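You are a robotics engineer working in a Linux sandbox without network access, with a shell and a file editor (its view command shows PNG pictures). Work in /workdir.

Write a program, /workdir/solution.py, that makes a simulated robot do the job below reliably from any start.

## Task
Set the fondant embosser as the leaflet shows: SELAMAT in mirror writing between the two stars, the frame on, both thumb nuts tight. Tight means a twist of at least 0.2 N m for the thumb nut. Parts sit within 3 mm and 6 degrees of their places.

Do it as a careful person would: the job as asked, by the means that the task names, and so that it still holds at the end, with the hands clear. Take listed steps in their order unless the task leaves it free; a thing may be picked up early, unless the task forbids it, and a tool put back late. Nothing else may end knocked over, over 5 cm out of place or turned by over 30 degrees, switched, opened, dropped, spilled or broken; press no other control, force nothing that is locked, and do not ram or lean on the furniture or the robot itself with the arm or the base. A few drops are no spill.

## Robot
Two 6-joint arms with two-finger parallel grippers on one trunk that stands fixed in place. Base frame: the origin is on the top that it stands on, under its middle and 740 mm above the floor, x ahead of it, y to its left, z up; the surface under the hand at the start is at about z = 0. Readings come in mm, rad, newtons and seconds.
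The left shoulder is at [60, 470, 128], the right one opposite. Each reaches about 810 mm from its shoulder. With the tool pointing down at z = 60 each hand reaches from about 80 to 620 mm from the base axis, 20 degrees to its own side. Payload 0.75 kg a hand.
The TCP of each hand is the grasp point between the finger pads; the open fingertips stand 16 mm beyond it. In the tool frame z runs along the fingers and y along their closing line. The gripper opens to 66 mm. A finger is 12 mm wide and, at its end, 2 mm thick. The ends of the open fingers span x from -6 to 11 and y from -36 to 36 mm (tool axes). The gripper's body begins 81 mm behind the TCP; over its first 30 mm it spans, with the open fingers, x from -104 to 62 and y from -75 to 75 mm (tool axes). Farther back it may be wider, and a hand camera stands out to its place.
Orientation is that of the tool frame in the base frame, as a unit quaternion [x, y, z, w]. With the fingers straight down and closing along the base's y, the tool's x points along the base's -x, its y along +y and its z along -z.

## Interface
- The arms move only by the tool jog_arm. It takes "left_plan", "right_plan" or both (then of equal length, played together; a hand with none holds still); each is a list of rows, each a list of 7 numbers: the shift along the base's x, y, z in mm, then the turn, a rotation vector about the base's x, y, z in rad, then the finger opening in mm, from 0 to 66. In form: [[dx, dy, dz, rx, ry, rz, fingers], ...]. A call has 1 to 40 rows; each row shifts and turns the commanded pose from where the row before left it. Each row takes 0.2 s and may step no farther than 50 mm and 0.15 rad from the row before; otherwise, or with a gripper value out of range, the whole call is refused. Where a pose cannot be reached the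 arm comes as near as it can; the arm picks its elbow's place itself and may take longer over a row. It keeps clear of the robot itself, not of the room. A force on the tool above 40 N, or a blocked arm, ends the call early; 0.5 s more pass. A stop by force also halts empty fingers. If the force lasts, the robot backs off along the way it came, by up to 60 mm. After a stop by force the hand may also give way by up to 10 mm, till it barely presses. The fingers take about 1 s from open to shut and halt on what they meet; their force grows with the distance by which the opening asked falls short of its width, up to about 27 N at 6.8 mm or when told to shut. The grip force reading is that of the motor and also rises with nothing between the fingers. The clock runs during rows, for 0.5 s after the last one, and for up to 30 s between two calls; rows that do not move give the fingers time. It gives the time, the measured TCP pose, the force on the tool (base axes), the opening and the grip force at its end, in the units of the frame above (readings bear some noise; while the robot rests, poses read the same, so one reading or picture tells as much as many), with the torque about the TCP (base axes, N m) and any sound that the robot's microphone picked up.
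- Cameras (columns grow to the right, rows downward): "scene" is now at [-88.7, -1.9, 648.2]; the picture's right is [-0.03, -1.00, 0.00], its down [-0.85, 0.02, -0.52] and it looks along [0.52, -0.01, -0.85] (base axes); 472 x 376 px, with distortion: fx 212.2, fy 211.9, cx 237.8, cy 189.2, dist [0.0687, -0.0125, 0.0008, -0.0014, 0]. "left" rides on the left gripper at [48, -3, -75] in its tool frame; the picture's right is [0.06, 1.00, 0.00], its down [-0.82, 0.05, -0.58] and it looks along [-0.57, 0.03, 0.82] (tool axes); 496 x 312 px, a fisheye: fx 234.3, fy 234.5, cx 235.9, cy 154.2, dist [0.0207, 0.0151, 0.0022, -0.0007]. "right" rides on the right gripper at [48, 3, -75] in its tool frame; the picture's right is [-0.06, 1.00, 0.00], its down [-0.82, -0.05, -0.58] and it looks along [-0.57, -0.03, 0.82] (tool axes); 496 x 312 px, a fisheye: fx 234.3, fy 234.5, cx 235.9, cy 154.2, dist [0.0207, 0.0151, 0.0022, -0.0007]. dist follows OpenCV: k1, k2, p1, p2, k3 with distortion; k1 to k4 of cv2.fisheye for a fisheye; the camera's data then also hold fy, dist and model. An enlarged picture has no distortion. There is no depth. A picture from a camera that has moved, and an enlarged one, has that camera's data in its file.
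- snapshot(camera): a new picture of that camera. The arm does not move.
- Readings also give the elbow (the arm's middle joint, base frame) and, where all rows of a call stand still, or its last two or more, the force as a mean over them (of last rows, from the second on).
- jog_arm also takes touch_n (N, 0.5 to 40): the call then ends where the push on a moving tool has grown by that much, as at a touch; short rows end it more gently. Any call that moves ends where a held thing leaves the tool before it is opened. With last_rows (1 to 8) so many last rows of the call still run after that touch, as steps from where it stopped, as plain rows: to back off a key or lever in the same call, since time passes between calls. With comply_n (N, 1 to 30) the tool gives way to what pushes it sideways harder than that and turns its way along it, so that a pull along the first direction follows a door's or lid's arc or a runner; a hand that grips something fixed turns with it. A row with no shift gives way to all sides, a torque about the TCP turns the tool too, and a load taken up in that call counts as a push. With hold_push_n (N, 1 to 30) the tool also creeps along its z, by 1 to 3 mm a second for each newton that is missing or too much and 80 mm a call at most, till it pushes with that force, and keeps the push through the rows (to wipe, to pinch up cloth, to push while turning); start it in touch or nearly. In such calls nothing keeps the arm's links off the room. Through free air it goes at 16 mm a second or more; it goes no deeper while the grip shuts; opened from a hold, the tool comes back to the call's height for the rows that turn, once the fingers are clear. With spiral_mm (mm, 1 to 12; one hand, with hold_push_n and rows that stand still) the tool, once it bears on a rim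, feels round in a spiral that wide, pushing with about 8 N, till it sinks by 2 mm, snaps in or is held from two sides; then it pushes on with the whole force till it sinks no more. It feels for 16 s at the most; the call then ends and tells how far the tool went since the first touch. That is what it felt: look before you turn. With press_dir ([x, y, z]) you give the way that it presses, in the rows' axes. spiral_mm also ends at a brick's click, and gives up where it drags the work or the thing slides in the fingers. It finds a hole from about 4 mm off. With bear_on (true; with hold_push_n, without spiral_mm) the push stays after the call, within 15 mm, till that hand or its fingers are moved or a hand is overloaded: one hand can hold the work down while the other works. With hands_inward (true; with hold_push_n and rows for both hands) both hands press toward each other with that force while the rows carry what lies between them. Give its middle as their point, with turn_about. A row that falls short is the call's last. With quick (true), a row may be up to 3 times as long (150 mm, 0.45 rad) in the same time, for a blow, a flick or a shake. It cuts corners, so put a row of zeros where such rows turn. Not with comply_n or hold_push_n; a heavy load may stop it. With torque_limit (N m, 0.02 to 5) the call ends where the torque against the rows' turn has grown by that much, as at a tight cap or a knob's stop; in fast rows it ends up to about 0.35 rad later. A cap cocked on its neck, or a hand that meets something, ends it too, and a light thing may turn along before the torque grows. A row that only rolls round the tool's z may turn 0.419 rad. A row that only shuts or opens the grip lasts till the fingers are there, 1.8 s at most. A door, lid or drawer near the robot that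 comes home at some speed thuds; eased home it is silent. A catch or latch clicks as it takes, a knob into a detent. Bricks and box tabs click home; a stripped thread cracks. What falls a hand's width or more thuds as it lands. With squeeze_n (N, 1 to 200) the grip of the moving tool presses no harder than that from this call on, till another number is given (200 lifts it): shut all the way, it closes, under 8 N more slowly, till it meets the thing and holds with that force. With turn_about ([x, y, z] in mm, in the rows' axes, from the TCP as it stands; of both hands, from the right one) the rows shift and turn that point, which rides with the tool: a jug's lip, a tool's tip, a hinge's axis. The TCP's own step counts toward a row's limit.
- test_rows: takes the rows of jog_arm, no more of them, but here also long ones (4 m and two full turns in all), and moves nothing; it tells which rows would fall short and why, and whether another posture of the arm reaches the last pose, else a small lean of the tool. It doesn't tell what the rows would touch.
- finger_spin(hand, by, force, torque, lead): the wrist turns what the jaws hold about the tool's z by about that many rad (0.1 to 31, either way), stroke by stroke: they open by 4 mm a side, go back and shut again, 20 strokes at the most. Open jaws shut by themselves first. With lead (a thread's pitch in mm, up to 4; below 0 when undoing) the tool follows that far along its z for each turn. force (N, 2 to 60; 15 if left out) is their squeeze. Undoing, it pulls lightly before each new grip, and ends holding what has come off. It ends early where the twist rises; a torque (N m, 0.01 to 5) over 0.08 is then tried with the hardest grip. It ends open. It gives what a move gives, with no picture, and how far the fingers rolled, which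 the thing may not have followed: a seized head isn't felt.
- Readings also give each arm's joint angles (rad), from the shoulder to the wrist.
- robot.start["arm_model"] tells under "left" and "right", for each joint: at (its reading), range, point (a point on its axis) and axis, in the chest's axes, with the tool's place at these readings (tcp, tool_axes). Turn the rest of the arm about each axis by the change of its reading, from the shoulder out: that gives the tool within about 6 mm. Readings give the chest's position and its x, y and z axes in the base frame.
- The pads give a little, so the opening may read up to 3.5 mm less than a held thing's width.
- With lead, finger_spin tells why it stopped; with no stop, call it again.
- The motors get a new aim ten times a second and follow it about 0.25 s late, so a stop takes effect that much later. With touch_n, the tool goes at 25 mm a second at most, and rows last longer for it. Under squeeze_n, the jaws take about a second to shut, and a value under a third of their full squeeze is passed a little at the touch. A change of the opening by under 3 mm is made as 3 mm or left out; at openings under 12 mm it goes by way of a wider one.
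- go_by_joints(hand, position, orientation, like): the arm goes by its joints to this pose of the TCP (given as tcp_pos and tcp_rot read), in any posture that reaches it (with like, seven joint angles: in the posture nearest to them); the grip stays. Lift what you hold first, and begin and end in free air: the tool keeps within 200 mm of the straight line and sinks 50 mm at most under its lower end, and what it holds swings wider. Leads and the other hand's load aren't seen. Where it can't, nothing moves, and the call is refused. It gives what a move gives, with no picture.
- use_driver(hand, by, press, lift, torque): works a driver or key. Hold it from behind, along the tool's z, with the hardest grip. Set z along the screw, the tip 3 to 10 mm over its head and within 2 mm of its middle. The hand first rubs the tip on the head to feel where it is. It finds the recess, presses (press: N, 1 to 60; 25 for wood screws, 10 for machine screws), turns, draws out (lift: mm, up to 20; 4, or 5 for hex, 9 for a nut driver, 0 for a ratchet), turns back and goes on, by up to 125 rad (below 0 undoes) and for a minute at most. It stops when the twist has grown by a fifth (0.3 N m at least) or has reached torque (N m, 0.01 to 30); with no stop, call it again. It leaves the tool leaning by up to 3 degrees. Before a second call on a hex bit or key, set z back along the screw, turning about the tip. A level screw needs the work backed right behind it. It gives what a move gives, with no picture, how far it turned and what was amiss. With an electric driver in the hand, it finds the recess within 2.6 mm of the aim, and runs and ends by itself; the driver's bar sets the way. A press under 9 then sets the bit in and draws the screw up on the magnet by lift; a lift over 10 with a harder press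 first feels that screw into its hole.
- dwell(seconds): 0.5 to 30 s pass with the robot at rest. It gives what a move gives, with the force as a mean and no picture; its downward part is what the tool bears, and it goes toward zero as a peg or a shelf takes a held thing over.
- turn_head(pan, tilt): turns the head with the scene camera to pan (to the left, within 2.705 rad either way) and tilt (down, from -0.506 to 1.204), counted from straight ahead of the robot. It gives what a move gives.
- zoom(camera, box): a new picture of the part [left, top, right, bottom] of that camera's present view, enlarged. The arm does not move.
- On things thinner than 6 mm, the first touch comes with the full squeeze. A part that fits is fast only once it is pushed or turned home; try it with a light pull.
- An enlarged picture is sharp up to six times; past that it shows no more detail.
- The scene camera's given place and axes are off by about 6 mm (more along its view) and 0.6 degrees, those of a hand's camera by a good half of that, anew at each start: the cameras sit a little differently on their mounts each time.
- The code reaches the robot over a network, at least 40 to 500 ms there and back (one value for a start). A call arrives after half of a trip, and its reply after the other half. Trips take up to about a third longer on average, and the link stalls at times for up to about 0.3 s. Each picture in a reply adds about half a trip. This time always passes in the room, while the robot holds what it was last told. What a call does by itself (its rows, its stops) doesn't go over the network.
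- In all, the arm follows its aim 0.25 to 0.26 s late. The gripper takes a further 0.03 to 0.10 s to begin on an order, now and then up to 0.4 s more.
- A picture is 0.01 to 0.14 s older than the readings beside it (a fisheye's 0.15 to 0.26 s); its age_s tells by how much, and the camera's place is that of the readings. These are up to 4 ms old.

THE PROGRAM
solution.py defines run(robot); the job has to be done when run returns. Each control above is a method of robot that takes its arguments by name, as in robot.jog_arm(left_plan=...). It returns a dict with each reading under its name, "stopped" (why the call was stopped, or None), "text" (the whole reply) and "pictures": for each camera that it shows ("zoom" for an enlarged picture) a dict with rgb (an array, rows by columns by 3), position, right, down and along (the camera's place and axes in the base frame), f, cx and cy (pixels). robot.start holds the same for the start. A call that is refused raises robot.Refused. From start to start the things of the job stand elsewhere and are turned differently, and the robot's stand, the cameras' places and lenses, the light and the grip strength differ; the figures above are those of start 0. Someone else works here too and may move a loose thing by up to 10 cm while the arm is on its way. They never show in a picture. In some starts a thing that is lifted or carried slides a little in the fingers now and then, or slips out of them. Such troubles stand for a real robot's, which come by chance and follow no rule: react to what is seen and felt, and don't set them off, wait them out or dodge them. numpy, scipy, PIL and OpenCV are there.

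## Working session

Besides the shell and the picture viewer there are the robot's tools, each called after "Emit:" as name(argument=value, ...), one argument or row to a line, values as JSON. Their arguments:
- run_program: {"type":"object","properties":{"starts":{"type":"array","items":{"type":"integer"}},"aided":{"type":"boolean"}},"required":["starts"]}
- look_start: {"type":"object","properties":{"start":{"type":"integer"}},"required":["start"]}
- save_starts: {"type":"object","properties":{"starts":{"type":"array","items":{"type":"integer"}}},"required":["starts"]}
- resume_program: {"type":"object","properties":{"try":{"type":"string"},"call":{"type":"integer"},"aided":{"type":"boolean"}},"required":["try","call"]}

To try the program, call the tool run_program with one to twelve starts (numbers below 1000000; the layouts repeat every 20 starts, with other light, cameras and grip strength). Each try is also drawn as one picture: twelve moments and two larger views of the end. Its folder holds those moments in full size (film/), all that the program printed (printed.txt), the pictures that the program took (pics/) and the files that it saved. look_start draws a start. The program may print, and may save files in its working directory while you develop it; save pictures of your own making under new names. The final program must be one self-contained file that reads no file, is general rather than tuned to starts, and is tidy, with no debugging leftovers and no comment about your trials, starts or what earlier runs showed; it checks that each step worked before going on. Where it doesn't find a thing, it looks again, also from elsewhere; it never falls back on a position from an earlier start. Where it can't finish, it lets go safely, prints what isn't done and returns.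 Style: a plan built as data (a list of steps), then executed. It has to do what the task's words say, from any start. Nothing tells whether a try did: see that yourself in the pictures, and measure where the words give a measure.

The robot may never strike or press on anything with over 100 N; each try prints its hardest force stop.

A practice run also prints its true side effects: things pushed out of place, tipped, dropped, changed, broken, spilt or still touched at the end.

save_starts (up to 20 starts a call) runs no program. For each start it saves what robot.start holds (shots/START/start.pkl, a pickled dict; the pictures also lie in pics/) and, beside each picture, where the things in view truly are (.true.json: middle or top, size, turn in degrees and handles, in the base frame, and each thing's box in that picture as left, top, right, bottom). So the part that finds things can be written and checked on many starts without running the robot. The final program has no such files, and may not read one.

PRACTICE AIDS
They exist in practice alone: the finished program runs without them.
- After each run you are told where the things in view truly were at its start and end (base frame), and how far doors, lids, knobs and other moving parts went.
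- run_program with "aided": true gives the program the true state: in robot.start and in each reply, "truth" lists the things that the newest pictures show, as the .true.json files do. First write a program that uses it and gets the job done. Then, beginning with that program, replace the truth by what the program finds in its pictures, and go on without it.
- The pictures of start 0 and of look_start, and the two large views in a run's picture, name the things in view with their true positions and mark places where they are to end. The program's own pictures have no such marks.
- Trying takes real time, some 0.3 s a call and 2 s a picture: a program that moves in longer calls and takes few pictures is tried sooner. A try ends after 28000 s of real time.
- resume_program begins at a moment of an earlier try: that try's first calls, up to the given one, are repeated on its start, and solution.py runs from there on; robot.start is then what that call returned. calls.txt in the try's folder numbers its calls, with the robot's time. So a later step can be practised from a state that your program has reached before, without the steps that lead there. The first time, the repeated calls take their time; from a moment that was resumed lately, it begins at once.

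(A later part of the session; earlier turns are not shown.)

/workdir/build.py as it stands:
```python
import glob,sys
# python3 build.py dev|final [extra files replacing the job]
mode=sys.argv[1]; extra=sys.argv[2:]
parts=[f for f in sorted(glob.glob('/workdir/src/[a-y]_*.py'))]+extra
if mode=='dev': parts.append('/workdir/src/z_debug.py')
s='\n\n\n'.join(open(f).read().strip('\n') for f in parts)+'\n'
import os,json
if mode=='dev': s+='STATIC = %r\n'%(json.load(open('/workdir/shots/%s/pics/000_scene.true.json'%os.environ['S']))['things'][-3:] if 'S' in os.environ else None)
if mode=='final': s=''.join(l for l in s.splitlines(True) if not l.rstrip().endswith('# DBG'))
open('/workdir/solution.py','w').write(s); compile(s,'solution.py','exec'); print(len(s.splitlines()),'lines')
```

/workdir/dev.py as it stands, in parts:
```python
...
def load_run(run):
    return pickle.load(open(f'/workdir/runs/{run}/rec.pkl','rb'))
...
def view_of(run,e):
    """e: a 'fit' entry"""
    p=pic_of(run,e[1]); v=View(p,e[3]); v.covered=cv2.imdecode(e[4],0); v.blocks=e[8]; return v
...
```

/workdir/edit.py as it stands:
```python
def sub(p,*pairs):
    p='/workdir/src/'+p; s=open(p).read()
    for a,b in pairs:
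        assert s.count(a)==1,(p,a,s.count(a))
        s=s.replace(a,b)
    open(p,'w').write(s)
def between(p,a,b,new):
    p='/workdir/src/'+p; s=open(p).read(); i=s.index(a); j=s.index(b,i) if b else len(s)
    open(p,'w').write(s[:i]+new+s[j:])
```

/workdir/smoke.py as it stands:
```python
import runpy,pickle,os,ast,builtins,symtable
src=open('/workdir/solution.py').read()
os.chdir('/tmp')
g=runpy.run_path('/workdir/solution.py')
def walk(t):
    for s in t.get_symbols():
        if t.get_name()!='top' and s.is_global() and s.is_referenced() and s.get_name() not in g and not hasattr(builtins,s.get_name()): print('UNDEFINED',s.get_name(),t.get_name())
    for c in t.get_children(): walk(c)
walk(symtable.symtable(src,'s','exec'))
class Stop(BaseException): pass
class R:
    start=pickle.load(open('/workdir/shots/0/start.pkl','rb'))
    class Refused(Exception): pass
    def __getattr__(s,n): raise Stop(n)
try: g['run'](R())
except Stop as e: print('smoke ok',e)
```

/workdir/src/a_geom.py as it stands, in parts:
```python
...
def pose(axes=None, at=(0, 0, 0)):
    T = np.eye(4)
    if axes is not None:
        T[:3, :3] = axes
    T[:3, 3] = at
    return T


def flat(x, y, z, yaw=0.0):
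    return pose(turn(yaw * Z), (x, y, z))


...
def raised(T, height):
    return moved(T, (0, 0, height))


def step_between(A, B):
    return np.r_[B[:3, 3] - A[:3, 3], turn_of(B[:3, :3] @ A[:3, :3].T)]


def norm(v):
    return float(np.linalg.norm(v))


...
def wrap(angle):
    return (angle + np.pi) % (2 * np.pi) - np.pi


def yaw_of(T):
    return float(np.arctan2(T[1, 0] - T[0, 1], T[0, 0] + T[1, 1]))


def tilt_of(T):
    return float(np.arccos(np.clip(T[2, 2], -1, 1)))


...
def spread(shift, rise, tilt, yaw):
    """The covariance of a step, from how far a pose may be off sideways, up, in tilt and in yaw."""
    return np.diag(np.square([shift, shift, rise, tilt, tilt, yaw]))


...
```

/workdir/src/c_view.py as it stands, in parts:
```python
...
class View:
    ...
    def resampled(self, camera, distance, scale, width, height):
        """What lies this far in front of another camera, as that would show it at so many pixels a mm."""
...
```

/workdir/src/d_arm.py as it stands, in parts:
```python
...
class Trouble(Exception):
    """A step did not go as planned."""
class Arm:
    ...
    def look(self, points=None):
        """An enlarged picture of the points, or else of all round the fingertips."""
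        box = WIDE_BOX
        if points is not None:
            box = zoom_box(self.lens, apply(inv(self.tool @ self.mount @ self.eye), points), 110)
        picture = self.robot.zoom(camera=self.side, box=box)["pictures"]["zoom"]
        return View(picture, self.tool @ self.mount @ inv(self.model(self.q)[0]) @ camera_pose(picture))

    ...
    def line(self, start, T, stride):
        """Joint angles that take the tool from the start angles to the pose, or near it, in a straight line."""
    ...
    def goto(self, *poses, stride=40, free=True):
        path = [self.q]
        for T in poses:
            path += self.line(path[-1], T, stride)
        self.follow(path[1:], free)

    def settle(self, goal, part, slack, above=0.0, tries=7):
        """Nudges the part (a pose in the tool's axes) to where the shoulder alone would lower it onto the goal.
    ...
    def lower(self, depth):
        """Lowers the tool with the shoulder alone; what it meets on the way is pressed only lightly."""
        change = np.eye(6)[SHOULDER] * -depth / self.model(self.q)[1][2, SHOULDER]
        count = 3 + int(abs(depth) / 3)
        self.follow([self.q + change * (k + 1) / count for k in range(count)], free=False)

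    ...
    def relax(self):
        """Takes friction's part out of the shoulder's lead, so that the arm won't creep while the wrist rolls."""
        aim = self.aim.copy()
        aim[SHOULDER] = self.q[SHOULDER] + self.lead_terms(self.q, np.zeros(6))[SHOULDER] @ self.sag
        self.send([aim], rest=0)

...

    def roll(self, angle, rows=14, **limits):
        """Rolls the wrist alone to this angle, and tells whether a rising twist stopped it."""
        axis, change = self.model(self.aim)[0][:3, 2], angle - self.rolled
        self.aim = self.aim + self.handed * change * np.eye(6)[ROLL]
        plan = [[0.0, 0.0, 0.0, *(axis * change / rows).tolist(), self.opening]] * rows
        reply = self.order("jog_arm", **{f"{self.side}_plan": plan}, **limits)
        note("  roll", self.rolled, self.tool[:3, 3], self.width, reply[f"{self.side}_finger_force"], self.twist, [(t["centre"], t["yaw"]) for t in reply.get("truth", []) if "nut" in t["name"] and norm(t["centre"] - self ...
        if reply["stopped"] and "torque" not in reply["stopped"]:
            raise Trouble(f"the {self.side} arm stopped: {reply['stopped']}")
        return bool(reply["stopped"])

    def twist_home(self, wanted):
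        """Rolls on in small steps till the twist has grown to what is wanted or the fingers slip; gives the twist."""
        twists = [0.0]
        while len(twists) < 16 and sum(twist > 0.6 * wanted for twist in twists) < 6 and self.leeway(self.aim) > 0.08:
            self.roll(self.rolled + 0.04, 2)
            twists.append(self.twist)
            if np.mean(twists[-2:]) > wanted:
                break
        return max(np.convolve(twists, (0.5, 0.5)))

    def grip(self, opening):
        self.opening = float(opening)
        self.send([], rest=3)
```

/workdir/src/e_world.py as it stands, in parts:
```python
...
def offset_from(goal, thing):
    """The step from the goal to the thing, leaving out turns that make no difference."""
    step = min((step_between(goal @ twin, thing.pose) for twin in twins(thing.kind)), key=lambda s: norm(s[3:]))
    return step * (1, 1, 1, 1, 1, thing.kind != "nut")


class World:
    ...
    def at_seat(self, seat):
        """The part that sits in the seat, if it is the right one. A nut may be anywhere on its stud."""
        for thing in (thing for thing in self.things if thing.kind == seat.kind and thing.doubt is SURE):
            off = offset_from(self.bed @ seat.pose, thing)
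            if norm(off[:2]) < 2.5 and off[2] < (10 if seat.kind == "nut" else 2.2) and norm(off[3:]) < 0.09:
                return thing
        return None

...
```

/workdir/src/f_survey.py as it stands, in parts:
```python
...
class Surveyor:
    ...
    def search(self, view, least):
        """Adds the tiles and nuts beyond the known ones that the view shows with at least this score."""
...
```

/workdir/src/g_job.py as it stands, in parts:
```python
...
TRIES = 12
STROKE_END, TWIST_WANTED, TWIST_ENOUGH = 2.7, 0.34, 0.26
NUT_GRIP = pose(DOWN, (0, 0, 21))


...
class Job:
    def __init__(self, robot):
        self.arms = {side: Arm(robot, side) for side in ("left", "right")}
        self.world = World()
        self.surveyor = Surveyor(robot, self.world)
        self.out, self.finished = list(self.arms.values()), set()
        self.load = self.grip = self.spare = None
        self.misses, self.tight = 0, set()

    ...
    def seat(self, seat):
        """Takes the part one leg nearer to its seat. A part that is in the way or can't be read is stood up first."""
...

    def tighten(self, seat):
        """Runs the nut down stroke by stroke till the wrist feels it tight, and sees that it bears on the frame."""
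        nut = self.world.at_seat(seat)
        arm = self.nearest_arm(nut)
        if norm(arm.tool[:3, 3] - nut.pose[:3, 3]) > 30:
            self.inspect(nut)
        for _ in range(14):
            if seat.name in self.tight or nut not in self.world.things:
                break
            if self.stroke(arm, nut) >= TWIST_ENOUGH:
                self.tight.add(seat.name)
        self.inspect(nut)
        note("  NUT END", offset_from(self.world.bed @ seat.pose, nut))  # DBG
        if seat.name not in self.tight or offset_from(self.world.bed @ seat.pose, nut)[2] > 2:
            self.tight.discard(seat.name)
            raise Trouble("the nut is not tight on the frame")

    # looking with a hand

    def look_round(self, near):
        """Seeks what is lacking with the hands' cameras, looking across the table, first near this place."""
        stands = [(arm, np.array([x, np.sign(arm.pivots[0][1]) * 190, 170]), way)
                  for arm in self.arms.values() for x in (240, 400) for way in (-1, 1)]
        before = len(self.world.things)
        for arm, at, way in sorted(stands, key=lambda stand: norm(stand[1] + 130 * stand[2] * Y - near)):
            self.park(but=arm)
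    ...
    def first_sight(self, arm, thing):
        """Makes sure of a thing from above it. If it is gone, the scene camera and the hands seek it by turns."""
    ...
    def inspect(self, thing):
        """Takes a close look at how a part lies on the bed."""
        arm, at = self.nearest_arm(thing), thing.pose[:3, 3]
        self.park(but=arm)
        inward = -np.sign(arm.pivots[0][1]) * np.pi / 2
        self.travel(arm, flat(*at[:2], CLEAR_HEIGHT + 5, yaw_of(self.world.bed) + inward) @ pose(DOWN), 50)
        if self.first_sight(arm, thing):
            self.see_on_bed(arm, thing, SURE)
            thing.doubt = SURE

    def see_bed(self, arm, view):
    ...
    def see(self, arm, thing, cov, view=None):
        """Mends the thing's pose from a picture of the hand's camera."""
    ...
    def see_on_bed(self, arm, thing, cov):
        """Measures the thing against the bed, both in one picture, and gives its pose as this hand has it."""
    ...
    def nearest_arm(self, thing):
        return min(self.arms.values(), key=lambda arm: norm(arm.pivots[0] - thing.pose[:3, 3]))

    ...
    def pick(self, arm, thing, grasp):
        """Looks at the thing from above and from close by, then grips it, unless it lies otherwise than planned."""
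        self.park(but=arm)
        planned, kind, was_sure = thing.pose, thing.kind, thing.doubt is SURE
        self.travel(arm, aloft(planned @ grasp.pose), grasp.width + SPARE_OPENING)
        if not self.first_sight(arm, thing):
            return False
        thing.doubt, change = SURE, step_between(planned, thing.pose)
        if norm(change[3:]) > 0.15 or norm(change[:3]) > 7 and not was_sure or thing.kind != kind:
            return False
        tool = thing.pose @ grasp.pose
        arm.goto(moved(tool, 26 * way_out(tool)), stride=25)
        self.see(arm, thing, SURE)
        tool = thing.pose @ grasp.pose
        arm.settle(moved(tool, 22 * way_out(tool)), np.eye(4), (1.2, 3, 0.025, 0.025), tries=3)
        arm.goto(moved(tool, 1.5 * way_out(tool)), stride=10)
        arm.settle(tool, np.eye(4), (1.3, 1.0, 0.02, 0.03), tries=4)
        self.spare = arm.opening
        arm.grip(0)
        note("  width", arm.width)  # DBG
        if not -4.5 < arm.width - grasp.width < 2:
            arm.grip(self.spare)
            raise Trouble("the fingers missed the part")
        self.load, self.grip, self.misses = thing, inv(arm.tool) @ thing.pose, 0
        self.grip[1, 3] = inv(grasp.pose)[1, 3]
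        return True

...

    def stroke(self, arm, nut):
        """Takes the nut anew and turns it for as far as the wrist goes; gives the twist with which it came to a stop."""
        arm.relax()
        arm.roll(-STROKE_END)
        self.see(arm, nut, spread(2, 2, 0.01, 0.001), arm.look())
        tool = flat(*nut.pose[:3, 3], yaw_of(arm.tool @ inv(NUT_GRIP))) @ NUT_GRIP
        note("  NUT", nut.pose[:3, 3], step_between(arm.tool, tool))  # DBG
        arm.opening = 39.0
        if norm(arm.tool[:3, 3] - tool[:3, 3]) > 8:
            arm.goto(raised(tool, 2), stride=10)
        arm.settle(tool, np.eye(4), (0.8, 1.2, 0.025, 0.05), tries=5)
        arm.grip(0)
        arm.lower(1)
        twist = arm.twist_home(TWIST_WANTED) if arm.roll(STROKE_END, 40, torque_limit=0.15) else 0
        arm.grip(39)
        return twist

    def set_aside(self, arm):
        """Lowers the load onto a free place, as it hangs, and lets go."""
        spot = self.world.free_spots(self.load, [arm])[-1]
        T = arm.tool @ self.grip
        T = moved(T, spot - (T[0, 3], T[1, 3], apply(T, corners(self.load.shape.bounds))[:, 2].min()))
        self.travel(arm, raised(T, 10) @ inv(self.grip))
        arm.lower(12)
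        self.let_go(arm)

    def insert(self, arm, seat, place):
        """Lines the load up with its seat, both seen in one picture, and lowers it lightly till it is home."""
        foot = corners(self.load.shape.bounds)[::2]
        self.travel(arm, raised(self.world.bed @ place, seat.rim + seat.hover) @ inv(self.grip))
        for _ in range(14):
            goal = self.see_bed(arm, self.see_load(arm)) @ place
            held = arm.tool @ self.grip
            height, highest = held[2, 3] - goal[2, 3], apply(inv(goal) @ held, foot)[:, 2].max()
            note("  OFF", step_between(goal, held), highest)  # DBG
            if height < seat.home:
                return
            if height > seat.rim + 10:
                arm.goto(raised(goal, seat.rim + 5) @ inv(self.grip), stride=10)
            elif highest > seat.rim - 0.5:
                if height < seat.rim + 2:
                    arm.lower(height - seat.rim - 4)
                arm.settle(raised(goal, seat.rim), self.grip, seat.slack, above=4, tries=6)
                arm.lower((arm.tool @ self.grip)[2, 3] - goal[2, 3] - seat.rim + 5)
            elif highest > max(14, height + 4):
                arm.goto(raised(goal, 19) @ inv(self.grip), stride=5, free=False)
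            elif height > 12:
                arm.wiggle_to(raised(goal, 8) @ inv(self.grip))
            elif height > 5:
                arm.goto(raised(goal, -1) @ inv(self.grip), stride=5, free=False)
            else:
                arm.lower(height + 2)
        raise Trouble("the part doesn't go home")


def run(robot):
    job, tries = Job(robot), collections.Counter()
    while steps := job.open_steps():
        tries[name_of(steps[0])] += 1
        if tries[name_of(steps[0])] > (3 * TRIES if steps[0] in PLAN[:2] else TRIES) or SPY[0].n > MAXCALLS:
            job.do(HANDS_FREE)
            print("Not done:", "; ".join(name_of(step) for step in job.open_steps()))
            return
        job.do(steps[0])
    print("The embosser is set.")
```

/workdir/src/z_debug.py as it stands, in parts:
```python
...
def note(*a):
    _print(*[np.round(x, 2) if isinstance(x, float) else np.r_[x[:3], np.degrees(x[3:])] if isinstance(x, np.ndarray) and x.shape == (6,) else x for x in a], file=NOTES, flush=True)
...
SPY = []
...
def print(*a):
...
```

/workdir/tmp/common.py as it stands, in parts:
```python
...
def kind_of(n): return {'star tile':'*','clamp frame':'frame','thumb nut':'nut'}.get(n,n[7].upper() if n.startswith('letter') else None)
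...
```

```bash
cd /workdir; grep -n "STEP tighten the left" -A70 runs/037_start28/notes.txt | grep "roll\|NUT" | cut -c1-140 | head -48; cd tmp; cat > t8.py <<'E'
from common import *
rows=[]
for kind in 'S*':
    acc=[]
    for run in ('037_start26','037_start37','037_start28','037_start34'):
        R=load_run(run); calls={e[1]:e for e in R if e[0]=='call'}
        for e in R:
            if e[0]=='fit' and e[2]==kind and e[7][1]>0.78 and calls[e[1]][3].get('camera')!='scene' and calls[e[1]][2]=='zoom':
                T=e[7][0]
                tr=[t for t in calls[e[1]][4].get('truth',[]) if kind_of(t['name'])==kind and norm(t['centre'][:2]-T[:2,3])<25]
                if not tr or tilt_of(T)>0.1: continue
                if abs(wrap(yaw_of(T)-np.radians(tr[0]['yaw']+90)))>1.5: T=T@flat(0,0,0,np.pi)
                v=view_of(run,e)
                w=v.resampled(T@pose(np.c_[-Y,-X,-Z],(0,0,GLYPH_TOP+10000)),10000,10,260,360)
                acc.append(w.rgb.astype(np.float32))
    m=np.mean(acc,0); print(kind,len(acc))
    rows.append(np.hstack([m,m[::-1,::-1],np.clip(128+3*(m-m[::-1,::-1]),0,255)]))
cv2.imwrite('a.png',np.hstack(rows)[...,::-1].astype(np.uint8))
E
python3 t8.py
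```

```text
323-  roll -2.7 [300.67 109.11  68.29] 39.1 0.0 -0.02 [([305.0, 103.0, 55.0], 165.0)]
325-  NUT [302.57 104.82  45.44] [ 1.9  -4.3  -1.84 -3.15  1.65 -0.  ]
327-  roll 2.7 [303.   105.44  64.96] 25.1 32.8 0.02 [([305.0, 103.0, 54.0], -134.0)]
328-  roll -2.7 [302.   107.02  61.  ] 39.1 0.0 0.04 [([305.0, 103.0, 54.0], -134.0)]
330-  NUT [302.63 104.7   44.35] [ 0.63 -2.32  4.36 -1.31 -0.87 -0.  ]
332-  roll 2.7 [305.06 104.45  64.62] 25.1 33.4 0.02 [([305.0, 103.0, 53.0], -73.0)]
333-  roll -2.7 [303.43 103.83  63.69] 39.1 0.1 -0.02 [([305.0, 103.0, 53.0], -73.0)]
335-  NUT [302.91 105.11  43.6 ] [-0.52  1.28  0.91 -0.39 -0.5  -0.  ]
337-  roll 2.7 [303.32 105.14  62.96] 25.1 33.2 0.08 [([305.0, 103.0, 52.0], -15.0)]
338-  roll -2.7 [302.22 106.23  58.52] 39.1 0.2 0.01 [([305.0, 103.0, 52.0], -15.0)]
340-  NUT [302.73 104.86  42.74] [ 0.51 -1.37  5.22 -1.14 -0.87 -0.  ]
342-  roll 2.7 [303.   105.24  62.33] 25.5 32.5 0.04 [([305.0, 103.0, 51.0], 40.0)]
343-  roll -2.7 [301.4  106.73  56.68] 39.6 0.1 0.01 [([305.0, 103.0, 51.0], 40.0)]
345-  NUT [303.07 105.06  41.87] [ 1.67 -1.67  6.19 -1.51 -0.99 -0.  ]
347-  roll 2.7 [304.72 104.46  62.37] 25.8 33.1 0.03 [([306.0, 102.0, 51.0], 95.0)]
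348-  roll -2.7 [305.44 103.55  59.96] 38.9 0.0 -0.02 [([306.0, 102.0, 51.0], 95.0)]
350-  NUT [303.58 104.8   41.03] [-1.86  1.25  2.07 -0.56 -0.16 -0.  ]
352-  roll 2.7 [303.69 104.84  60.71] 25.5 33.0 0.06 [([306.0, 102.0, 50.0], 144.0)]
353-  roll -2.7 [301.93 104.83  56.63] 38.6 0.0 -0.02 [([306.0, 102.0, 50.0], 144.0)]
355-  NUT [303.52 104.89  39.91] [ 1.6   0.06  4.28 -1.04 -0.92 -0.  ]
357-  roll 2.7 [303.78 104.95  60.6 ] 25.1 33.2 0.07 [([306.0, 102.0, 49.0], -163.0)]
358-  roll -2.7 [304.2  106.04  55.97] 39.1 0.0 -0.01 [([306.0, 102.0, 49.0], -163.0)]
360-  NUT [303.51 104.51  39.45] [-0.7  -1.54  4.48 -1.47 -0.53 -0.  ]
363-  roll -1.89 [302.9  103.61  58.96] 25.1 33.3 -0.24 [([306.0, 102.0, 49.0], 158.0)]
364-  roll -1.85 [302.9  103.61  58.97] 25.1 32.8 0.17 [([306.0, 102.0, 49.0], 158.0)]
365-  roll -1.81 [302.89 103.71  58.97] 25.1 33.1 0.24 [([306.0, 102.0, 49.0], 156.0)]
366-  roll -1.77 [302.77 103.7   58.96] 25.1 33.8 0.24 [([306.0, 102.0, 49.0], 154.0)]
367-  roll -1.73 [302.76 103.69  58.97] 25.1 33.2 0.3 [([306.0, 102.0, 49.0], 152.0)]
368-  roll -1.69 [302.75 103.69  58.97] 25.1 32.4 0.28 [([306.0, 102.0, 49.0], 151.0)]
369-  roll -1.65 [302.64 103.58  58.98] 25.1 32.9 0.33 [([306.0, 102.0, 49.0], 149.0)]
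370-  roll -1.61 [302.43 103.48  58.89] 25.3 33.0 0.39 [([306.0, 102.0, 49.0], 148.0)]
374-  NUT END [ 0.2  -0.34  0.05 -0.87  0.53  0.  ]
S 20
* 40
```

View /workdir/tmp/a.png

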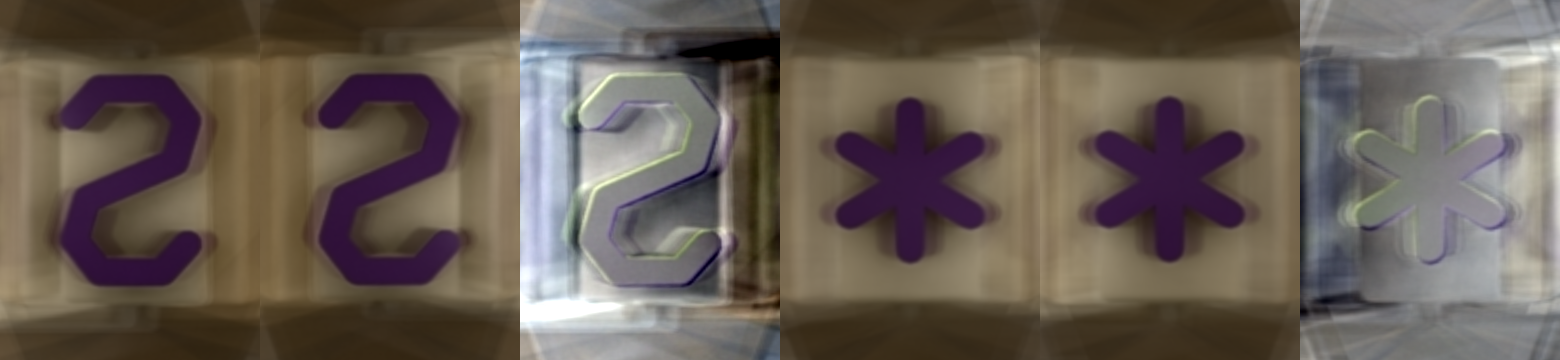

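```bash
cd /workdir; cat > tmp/tw.py <<'E'
import sys,re,glob
for f in sorted(sum([glob.glob(f'/workdir/runs/{a}*/notes.txt') for a in sys.argv[1:]],[])):
    seq=[];free=[]
    for l in open(f):
        m=re.match(r'  roll (\S+) \[.*?\] (\S+) (\S+) (\S+) \[(.*)\]',l)
        if m:
            a,w,g,t=map(float,m.groups()[:4]); y=re.search(r'\], (\S+)\)',m.group(5))
            if a==2.7: free.append(t)
            elif a==-2.7: 
                if seq: seq.append('|')
            else: seq.append('%d%s'%(round(100*t),'@'+y.group(1)[:-2] if y and 0 else ''))
        if 'NUT END' in l: print(f.split('/')[3],'free %.2f..%.2f'%(min(free or [0]),max(free or [0])),len(free),' '.join(seq),'z',l.split('[')[1].split()[2]); seq=[];free=[]
E
python3 tmp/tw.py 035 037
```

```text
035_start0 free 0.00..0.07 7 -15 16 12 22 21 25 21 27 25 z -0.12
035_start5 free -0.02..0.11 7 -17 15 26 29 29 32 30 34 z -0.45
035_start7 free 0.05..0.11 7 -22 17 26 32 33 34 37 z 0.29
037_start26 free 0.01..0.08 7 -16 18 25 24 26 30 28 30 z 0.47
037_start26 free -0.02..0.09 7 -17 17 11 14 15 20 12 14 27 27 18 13 10 9 12 22 z 1.09
037_start28 free 0.02..0.08 7 -24 17 24 24 30 28 33 39 z 0.05
037_start28 free -0.02..0.08 7 -15 15 24 26 31 31 32 34 z 1.02
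037_start34 free 0.01..0.07 7 -18 22 22 24 24 8 9 17 21 24 | -37 22 31 43 z 0.46
037_start34 free 0.00..0.10 7 -24 24 34 35 z 1.35
037_start37 free 0.01..0.08 7 -24 19 22 28 26 27 30 30 z -0.15
037_start37 free -0.04..0.05 7 -13 17 18 20 22 27 27 25 28 27 z 1.22
```

```bash
cd /workdir/tmp; cat > t9.py <<'E'
from common import *
for run in sys.argv[1:]:
    R=load_run(run); print(run); line=[]
    for e in R:
        if e[0]=='call' and e[2]=='jog_arm':
            s='left' if 'left_plan' in e[3] else 'right'; P=np.array(e[3][s+'_plan']); r=e[4]
            if len(P)==2 and abs(norm(P[0,3:6])-0.02)<1e-3 or r['stopped']:
                tr=r.get('truth',[]); p=np.array(r[s+'_tcp_pos'])
                nut=[t for t in tr if 'nut' in t['name'] and norm(t['centre']-p)<50]; bed=[t for t in tr if 'bed' in t['name']]
                if nut: line.append('%3d %s roll %4.0f nut %4.0f tw %5.2f w %.1f g %.0f F %s bed %s'%(e[1],s[0],np.degrees(r[s+'_joint angles'][6]),nut[0]['yaw'],r[s+'_wrist_torque'][2],r[s+'_gripper_width'],r[s+'_finger_force'],r[s+'_contact_force'],bed and (bed[0]['centre'][:2],bed[0]['yaw'])))
    print('\n'.join(line))
E
python3 t9.py 037_start26 035_start0 | cut -c1-120
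```

```text
037_start26
535 l roll  103 nut -171 tw -0.16 w 25.1 g 33 F [0.1, -0.1, 2.5] bed ([305.0, -35.0], -90.0)
536 l roll  103 nut -171 tw  0.18 w 25.1 g 33 F [-1.0, 2.7, 0.8] bed ([305.0, -35.0], -90.0)
537 l roll  101 nut -174 tw  0.25 w 25.1 g 33 F [-2.4, 2.7, 0.1] bed ([305.0, -35.0], -90.0)
538 l roll   98 nut -175 tw  0.24 w 25.1 g 32 F [-1.4, 2.3, 0.1] bed ([305.0, -35.0], -90.0)
539 l roll   96 nut -177 tw  0.26 w 25.1 g 33 F [-0.8, 0.3, -0.5] bed ([305.0, -35.0], -90.0)
540 l roll   94 nut -178 tw  0.30 w 25.1 g 33 F [-1.0, 0.4, -0.3] bed ([305.0, -35.0], -90.0)
541 l roll   92 nut -179 tw  0.28 w 25.1 g 33 F [-0.3, 0.5, 1.2] bed ([305.0, -35.0], -90.0)
542 l roll   89 nut  180 tw  0.30 w 25.2 g 33 F [-0.6, 1.5, 0.4] bed ([305.0, -35.0], -90.0)
657 r roll  -98 nut -167 tw -0.15 w 25.1 g 33 F [1.5, 2.4, 1.5] bed ([305.0, -35.0], -90.0)
658 r roll  -97 nut -167 tw  0.14 w 25.1 g 34 F [-0.7, -0.7, 0.2] bed ([305.0, -35.0], -90.0)
659 r roll  -94 nut -169 tw  0.11 w 25.1 g 33 F [-0.6, -0.5, 0.3] bed ([305.0, -35.0], -90.0)
660 r roll  -92 nut -170 tw  0.13 w 25.1 g 33 F [-0.4, -0.2, 0.4] bed ([305.0, -35.0], -90.0)
661 r roll  -90 nut -172 tw  0.15 w 25.1 g 33 F [0.9, -0.4, -0.5] bed ([305.0, -35.0], -90.0)
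662 r roll  -88 nut -174 tw  0.19 w 25.1 g 33 F [-0.8, -1.9, 0.7] bed ([305.0, -35.0], -90.0)
663 r roll  -85 nut -175 tw  0.12 w 25.1 g 33 F [2.0, 0.8, 0.7] bed ([305.0, -35.0], -90.0)
664 r roll  -83 nut -176 tw  0.15 w 25.1 g 33 F [0.6, 0.4, -0.3] bed ([305.0, -35.0], -90.0)
665 r roll  -81 nut -176 tw  0.26 w 25.1 g 33 F [-1.3, -3.1, 0.9] bed ([305.0, -35.0], -90.0)
666 r roll  -79 nut -177 tw  0.27 w 25.0 g 33 F [-1.2, -3.6, 2.7] bed ([305.0, -35.0], -90.0)
667 r roll  -76 nut -178 tw  0.18 w 25.0 g 33 F [-2.1, -4.1, 0.5] bed ([305.0, -35.0], -90.0)
668 r roll  -74 nut -178 tw  0.12 w 24.7 g 33 F [-2.0, -6.1, 0.0] bed ([305.0, -35.0], -90.0)
669 r roll  -72 nut -178 tw  0.09 w 24.7 g 33 F [-2.6, -5.7, 0.4] bed ([305.0, -35.0], -90.0)
670 r roll  -69 nut -178 tw  0.09 w 24.3 g 33 F [-2.6, -6.6, 1.6] bed ([305.0, -35.0], -90.0)
671 r roll  -67 nut -178 tw  0.13 w 24.1 g 33 F [-2.4, -8.0, 1.3] bed ([305.0, -35.0], -90.0)
672 r roll  -65 nut -178 tw  0.22 w 23.9 g 33 F [-1.8, -8.8, 4.9] bed ([305.0, -35.0], -90.0)
035_start0
499 l roll   87 nut  163 tw -0.15 w 25.1 g 27 F [-0.5, 0.0, -0.3] bed ([305.0, -35.0], -90.0)
500 l roll   86 nut  163 tw  0.17 w 25.1 g 27 F [-1.5, 1.0, -1.8] bed ([305.0, -35.0], -90.0)
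501 l roll   84 nut  161 tw  0.13 w 25.1 g 27 F [-1.4, 3.4, -3.4] bed ([305.0, -35.0], -90.0)
502 l roll   82 nut  159 tw  0.23 w 25.1 g 27 F [-1.9, 3.4, -3.7] bed ([305.0, -35.0], -90.0)
503 l roll   79 nut  158 tw  0.21 w 25.1 g 27 F [-2.4, 1.7, 0.2] bed ([305.0, -35.0], -90.0)
504 l roll   78 nut  157 tw  0.26 w 25.1 g 27 F [-1.5, 2.2, -0.5] bed ([305.0, -35.0], -90.0)
505 l roll   75 nut  157 tw  0.22 w 25.1 g 27 F [-1.7, 1.5, 0.7] bed ([305.0, -35.0], -90.0)
506 l roll   73 nut  156 tw  0.28 w 25.4 g 27 F [-2.1, 3.5, -1.1] bed ([305.0, -35.0], -90.0)
507 l roll   70 nut  156 tw  0.26 w 25.4 g 27 F [-2.6, 4.0, 3.1] bed ([305.0, -35.0], -90.0)
```

```bash
cd /workdir/tmp; cat > tw2.py <<'E'
from common import *
import re
allp=[]
for f in sorted(sum([glob.glob(f'/workdir/runs/{a}*/notes.txt') for a in sys.argv[1:]],[])):
    y0=None; pts=[]; free=[]
    for l in open(f):
        m=re.match(r'  roll (\S+) \[.*?\] (\S+) (\S+) (\S+) \[(.*)\]',l)
        if m and m.group(5):
            a,w,g,t=map(float,m.groups()[:4]); y=float(re.search(r'\], (\S+)\)',m.group(5)).group(1))
            if y0 is None: y0=y
            if a==2.7: free.append(t)
            elif a!=-2.7 and t>0: pts.append(((y0-y+180)%360-180,t,g))
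        if 'NUT END' in l and pts:
            P=np.array(pts); k=np.polyfit(P[:,0],P[:,1],1); allp+=pts
            print(f.split('/')[3],'y0',y0,'g %.0f free %.2f slope %.3f'%(P[:,2].mean(),np.mean(free),k[0]),' '.join('%d:%d'%(p[0],round(100*p[1])) for p in pts)); y0=None; pts=[]; free=[]
E
python3 tw2.py 035 037
```

```text
035_start0 y0 168.0 g 27 free 0.04 slope 0.017 5:16 7:12 9:22 10:21 11:25 11:21 12:27 12:25
035_start5 y0 149.0 g 32 free 0.06 slope 0.019 7:15 10:26 12:29 13:29 14:32 15:30 16:34
035_start7 y0 165.0 g 33 free 0.08 slope 0.026 13:17 14:26 16:32 17:33 18:34 20:37
037_start26 y0 -164.0 g 33 free 0.05 slope 0.013 7:18 10:25 11:24 13:26 14:30 15:28 16:30
037_start26 y0 -165.0 g 33 free 0.03 slope 0.001 2:17 4:11 5:14 7:15 9:20 10:12 11:14 11:27 12:27 13:18 13:13 13:10 13:9 13:12 13:22
037_start28 y0 165.0 g 33 free 0.05 slope 0.019 7:17 9:24 11:24 13:30 14:28 16:33 17:39
037_start28 y0 -166.0 g 33 free 0.04 slope 0.022 6:15 8:24 9:26 11:31 12:31 13:32 14:34
037_start34 y0 165.0 g 33 free 0.04 slope 0.019 12:22 13:22 14:24 14:24 14:8 14:9 14:17 15:21 15:24 20:22 20:31 20:43
037_start34 y0 165.0 g 33 free 0.04 slope 0.032 11:24 12:34 14:35
037_start37 y0 -135.0 g 26 free 0.05 slope 0.014 8:19 10:22 12:28 13:26 14:27 15:30 16:30
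037_start37 y0 43.0 g 26 free 0.02 slope 0.013 4:17 6:18 8:20 9:22 10:27 11:27 11:25 13:28 13:27
```

```bash
cd /workdir; cat > tmp/job_twist.py <<'E'
def run(robot):
    job = Job(robot)
    for step in (HANDS_FREE, FIRST_LOOK, ("calibrate", "left")):
        job.do(step)
    arm = job.arms["left"]
    nut = max((t for t in job.world.things if t.kind == "nut"), key=lambda t: t.pose[1, 3])
    job.inspect(nut)
    def yaw():
        return [t["yaw"] for t in SPY[0].truth if "nut" in t["name"] and t["centre"][1] > 50][0]
    def take(aside, height, opening=0):
        arm.relax(); arm.roll(0.0, 8)
        job.see(arm, nut, spread(3, 2, 0.01, 0.001), arm.look())
        G = pose(DOWN, (0, 0, height)) @ pose(at=(-aside, 0, 0))
        tool = flat(*nut.pose[:3, 3], yaw_of(arm.tool @ inv(G))) @ G
        arm.opening = 39.0
        if norm(arm.tool[:3, 3] - tool[:3, 3]) > 8:
            arm.goto(raised(tool, 2), stride=10)
        arm.settle(tool, np.eye(4), (0.6, 0.8, 0.02, 0.05), tries=6)
        miss = (inv(tool) @ arm.tool)[:3, 3]
        arm.grip(opening)
        return miss
    for aside, height in [(0, 21), (3, 21), (3, 18.5), (3, 25), (5, 21), (3, 29), (3, 21), (0, 18.5), (3, 18.5), (3, 25)]:
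        for _ in range(3):
            if wrap(np.radians(168 - yaw())) < -0.1: break
            take(2, 21); arm.roll(arm.rolled - 0.3 - max(0, wrap(np.radians(168 - yaw()))), 10); arm.grip(39)
        miss = take(aside, height)
        log, stall, last = [], 0, None
        arm.roll(arm.rolled - wrap(np.radians(168 - yaw())), 8)
        for k in range(20):
            arm.roll(arm.rolled + 0.04, 2)
            a = round(np.degrees(wrap(np.radians(168 - yaw()))))
            log.append("%d:%d/%d" % (a, round(100 * arm.twist), round(10 * arm.width) - 250))
            stall = stall + 1 if a == last else 0
            last = a
            if stall >= 3: break
        arm.grip(39)
        note("EXP", aside, height, miss, " ".join(log))
E
python3 build.py dev tmp/job_twist.py; sed -n 505,514p runs/035_start0/calls.txt | cut -c1-100
```

```text
1839 lines
505 922.8 s jog_arm
506 923.9 s jog_arm
507 925.0 s jog_arm
508 926.4 s jog_arm
509 927.9 s jog_arm
510 933.7 s jog_arm
511 933.8 s zoom
512 934.1 s zoom
513 942.7 s jog_arm
514 947.3 s jog_arm
```

Emit:
resume_program(
  try="035_start0",
  call=508,
  aided=true,
)

```text
start 0: the program ran to its end; ended at 1612 s after 509 calls; force stops 0; side effects: none; picture: runs/038_start0/film.png
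truly, at the start (base frame, mm): star tile middle [230.0, 268.0, 26.0], turned 48.0 degrees; letter t tile middle [239.0, -301.0, 26.0], turned 96.0 degrees; letter a tile middle [428.0, 157.0, 26.0], turned -172.0 degrees; letter m tile middle [352.0, -236.0, 26.0], turned -39.0 degrees; letter a tile middle [191.0, 4.0, 26.0], turned 34.0 degrees; letter l tile middle [188.0, -104.0, 26.0], turned 164.0 degrees; letter e tile middle [389.0, 216.0, 26.0], turned -17.0 degrees; letter s tile middle [366.0, 272.0, 26.0], turned 110.0 degrees; star tile middle [368.0, -285.0, 26.0], turned -92.0 degrees; clamp frame middle [425.0, -35.0, 28.0], turned -90.0 degrees; thumb nut middle [425.0, -245.0, 24.0], turned 180.0 degrees; thumb nut middle [425.0, -310.0, 24.0], turned 180.0 degrees; embosser bed middle [305.0, -35.0, 34.0], turned -90.0 degrees; embosser work board middle [325.0, -35.0, 12.0], turned -90.0 degrees; fondant embosser leaflet middle [642.0, -19.0, 133.0], turned -89.0 degrees
truly, at the end (base frame, mm): star tile middle [306.0, 62.0, 38.0], turned 90.0 degrees; letter t tile middle [306.0, 37.0, 38.0], turned -90.0 degrees; letter a tile middle [305.0, -35.0, 38.0], turned -90.0 degrees; letter m tile middle [306.0, -11.0, 38.0], turned -91.0 degrees; letter a tile middle [306.0, 14.0, 38.0], turned -90.0 degrees; letter l tile middle [305.0, -60.0, 38.0], turned -90.0 degrees; letter e tile middle [306.0, -85.0, 38.0], turned -91.0 degrees; letter s tile middle [305.0, -109.0, 38.0], turned 90.0 degrees; star tile middle [305.0, -134.0, 38.0], turned -90.0 degrees; clamp frame middle [306.0, -36.0, 35.0], turned -91.0 degrees; thumb nut middle [307.0, 102.0, 49.0], turned 151.0 degrees; thumb nut middle [425.0, -310.0, 24.0], turned 180.0 degrees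; embosser bed middle [306.0, -36.0, 34.0], turned -90.0 degrees; embosser work board middle [325.0, -35.0, 12.0], turned -90.0 degrees; fondant embosser leaflet middle [642.0, -19.0, 133.0], turned -89.0 degrees
calls 509 pictures 57 cpu 16
```

```bash
cd /workdir; grep EXP runs/038_start0/notes.txt
```

```text
EXP 0 21 [ 0.02 -0.02  0.27] -6:9/1 -5:11/1 -3:14/1 -1:17/1 1:18/1 2:18/1 4:18/1 5:23/1 6:20/1 8:20/1 9:29/1 11:29/4 11:16/4 12:19/4 12:18/4 12:4/1 12:1/1
EXP 3 21 [-0.15 -0.29 -0.72] -7:8/4 -5:11/4 -4:15/4 -2:17/4 0:16/4 2:19/4 4:19/4 6:19/4 8:21/4 10:31/4 11:30/4 13:27/4 14:35/4 15:31/7 15:29/7 15:24/7 15:25/7
EXP 3 18.5 [ 0.38  0.05 -0.27] -6:15/4 -4:11/4 -2:9/4 0:11/4 1:13/4 3:19/4 5:17/4 7:25/4 9:26/4 10:21/4 12:27/4 13:32/4 14:34/4 15:29/7 15:35/7 15:24/7 15:25/7
EXP 3 25 [0.61 0.12 1.46] -6:8/4 -4:9/4 -2:8/4 -1:19/4 1:17/4 3:14/4 5:21/4 7:26/4 9:19/4 10:23/4 12:31/4 13:34/4 15:38/4 16:38/4 16:29/7 16:31/7 16:24/7
EXP 5 21 [-0.04 -0.07 -0.75] -7:8/1 -6:13/1 -4:15/1 -1:16/1 1:16/1 3:18/1 5:20/1 7:24/1 8:26/1 10:27/1 11:25/4 12:34/4 14:36/4 14:38/4 15:36/7 15:38/7 16:24/7 16:16/7 16:10/4 16:13/1
EXP 3 29 [0.25 0.61 0.39] -6:12/4 -4:10/4 -2:15/4 -1:14/4 1:12/4 3:20/4 5:18/4 6:22/4 8:30/4 10:25/4 11:27/4 13:31/4 14:35/4 15:33/4 15:23/7 15:26/7 15:21/7
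EXP 3 21 [-0.31 -0.38 -0.01] -7:7/4 -5:11/4 -3:13/4 -1:12/4 0:16/4 2:17/4 4:21/4 6:20/4 7:17/4 9:23/4 11:21/4 12:27/4 14:34/4 15:28/4 15:26/7 15:29/7 15:23/7
EXP 0 18.5 [-0.1  -0.43 -0.65] -6:-5/4 -5:10/1 -4:11/1 -2:8/1 0:16/1 2:16/1 3:12/1 5:21/1 7:24/1 9:21/1 11:22/1 13:30/4 13:28/4 14:35/4 16:38/4 17:41/4 17:34/7 18:38/7 18:35/7 18:4/7
EXP 3 18.5 [-0.11  0.21  0.27] -7:11/4 -5:13/4 -3:14/1 -1:14/1 1:12/1 3:19/1 5:20/1 7:18/4 8:22/4 10:22/4 11:26/4 13:26/4 14:35/4 15:31/4 15:30/7 15:25/7 15:26/7
EXP 3 25 [-0.15 -0.43 -0.75] -7:2/4 -5:10/4 -3:12/4 -1:12/4 1:18/4 3:19/4 4:22/4 6:20/4 8:28/4 10:21/4 11:27/4 13:29/4 14:31/4 15:38/4 16:31/7 16:29/7 17:25/7 17:24/7 17:19/7 17:18/7
```

```bash
cd /workdir; python3 - <<'E'
from edit import *
between('g_job.py','    def tighten(self','    # looking with a hand','''    def tighten(self, seat):
        """Runs the nut down, pulls it tight by the twist that the wrist feels, and sees that it bears on the frame."""
        nut = self.world.at_seat(seat)
        arm = self.nearest_arm(nut)
        if norm(arm.tool[:3, 3] - nut.pose[:3, 3]) > 30 and not self.inspect(nut):
            raise Trouble("the nut is gone")
        if self.twists[seat.name] < TWIST_ENOUGH and any(self.run_down(arm, nut) for _ in range(12)):
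            for _ in range(3):
                if self.twists[seat.name] < TWIST_WANTED:
                    self.twists[seat.name] = max(self.twists[seat.name], self.pull_tight(arm, nut))
        if not self.inspect(nut) or offset_from(self.world.bed @ seat.pose, nut)[2] > 2.5:
            self.twists[seat.name] = 0
        note("  NUT END", offset_from(self.world.bed @ seat.pose, nut))  # DBG
        if self.twists[seat.name] < TWIST_ENOUGH:
            raise Trouble("the nut is not tight on the frame")

''')
between('g_job.py','    def stroke(self','    def set_aside','')
sub('g_job.py',
('''        raise Trouble("the part doesn't go home")
''','''        raise Trouble("the part doesn't go home")

    # turning a nut

    def take_nut(self, arm, nut, angle, aside):
        """Rolls the open hand to this angle, and shuts it on the nut with the wrist's axis so far aside of it."""
        arm.opening = 39.0
        arm.relax()
        arm.roll(angle)
        self.see(arm, nut, spread(2, 2, 0.01, 0.001), arm.look())
        grasp = pose(DOWN, (aside, 0, NUT_TOP + 1))
        tool = flat(*nut.pose[:3, 3], yaw_of(arm.tool @ inv(grasp))) @ grasp
        note("  NUT", nut.pose[:3, 3], step_between(arm.tool, tool))  # DBG
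        if norm(arm.tool[:3, 3] - tool[:3, 3]) > 8:
            arm.goto(raised(tool, 2), stride=10)
        arm.settle(tool, np.eye(4), (0.8, 1.2, 0.025, 0.05), tries=5)
        arm.grip(0)

    def run_down(self, arm, nut):
        """One stroke, as far as the wrist goes; tells whether the nut came to a stop."""
        self.take_nut(arm, nut, -STROKE_END, 0)
        arm.lower(1)
        stopped = arm.roll(STROKE_END, 40, torque_limit=0.15)
        arm.grip(39)
        return stopped

    def pull_tight(self, arm, nut):
        """A short turn with the middle of the pads, which grips best; gives the twist that it reached."""
        self.take_nut(arm, nut, np.clip(arm.rolled - 0.15, -STROKE_END, STROKE_END - 0.4), 3.3)
        twist = arm.twist_home(TWIST_WANTED)
        arm.grip(39)
        return twist
'''),
('''STROKE_END, TWIST_WANTED, TWIST_ENOUGH = 2.7, 0.34, 0.26
NUT_GRIP = pose(DOWN, (0, 0, 21))
''','''STROKE_END, TWIST_WANTED, TWIST_ENOUGH = 2.7, 0.35, 0.28
'''),
('self.misses, self.tight = 0, set()','self.misses, self.twists = 0, collections.Counter()'),
('''        """Takes a close look at how a part lies on the bed."""''','''        """Takes a close look at how a part lies on the bed; tells whether it is there."""'''),
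('''        if self.first_sight(arm, thing):
            self.see_on_bed(arm, thing, SURE)
            thing.doubt = SURE
''','''        if not self.first_sight(arm, thing):
            return False
        self.see_on_bed(arm, thing, SURE)
        thing.doubt = SURE
        return True
'''))
between('d_arm.py','    def twist_home','    def grip(self','''    def twist_home(self, wanted):
        """Rolls on in small steps till the twist has grown to what is wanted or the fingers slip; gives the twist."""
        twist, peak, stalls, width = 0, 0, 0, self.width
        for _ in range(14):
            self.roll(self.rolled + 0.04, 2, rest=4)
            steady, twist = (twist + self.twist) / 2, self.twist
            peak, stalls = max(peak, steady), stalls + 1 if peak > max(steady, 0.7 * wanted) else 0
            if peak > wanted or stalls > 2 or self.width < width - 0.9:
                break
        return peak

''')
sub('d_arm.py',('def roll(self, angle, rows=14, **limits):','def roll(self, angle, rows=14, rest=0, **limits):'),
('''self.opening]] * rows
        reply''','''self.opening]] * rows
        plan += [[0.0] * 6 + [self.opening]] * rest
        reply'''))
E
python3 build.py dev; python3 smoke.py
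```

```text
1816 lines
calls 0 pictures 0 cpu 0
smoke ok jog_arm
```

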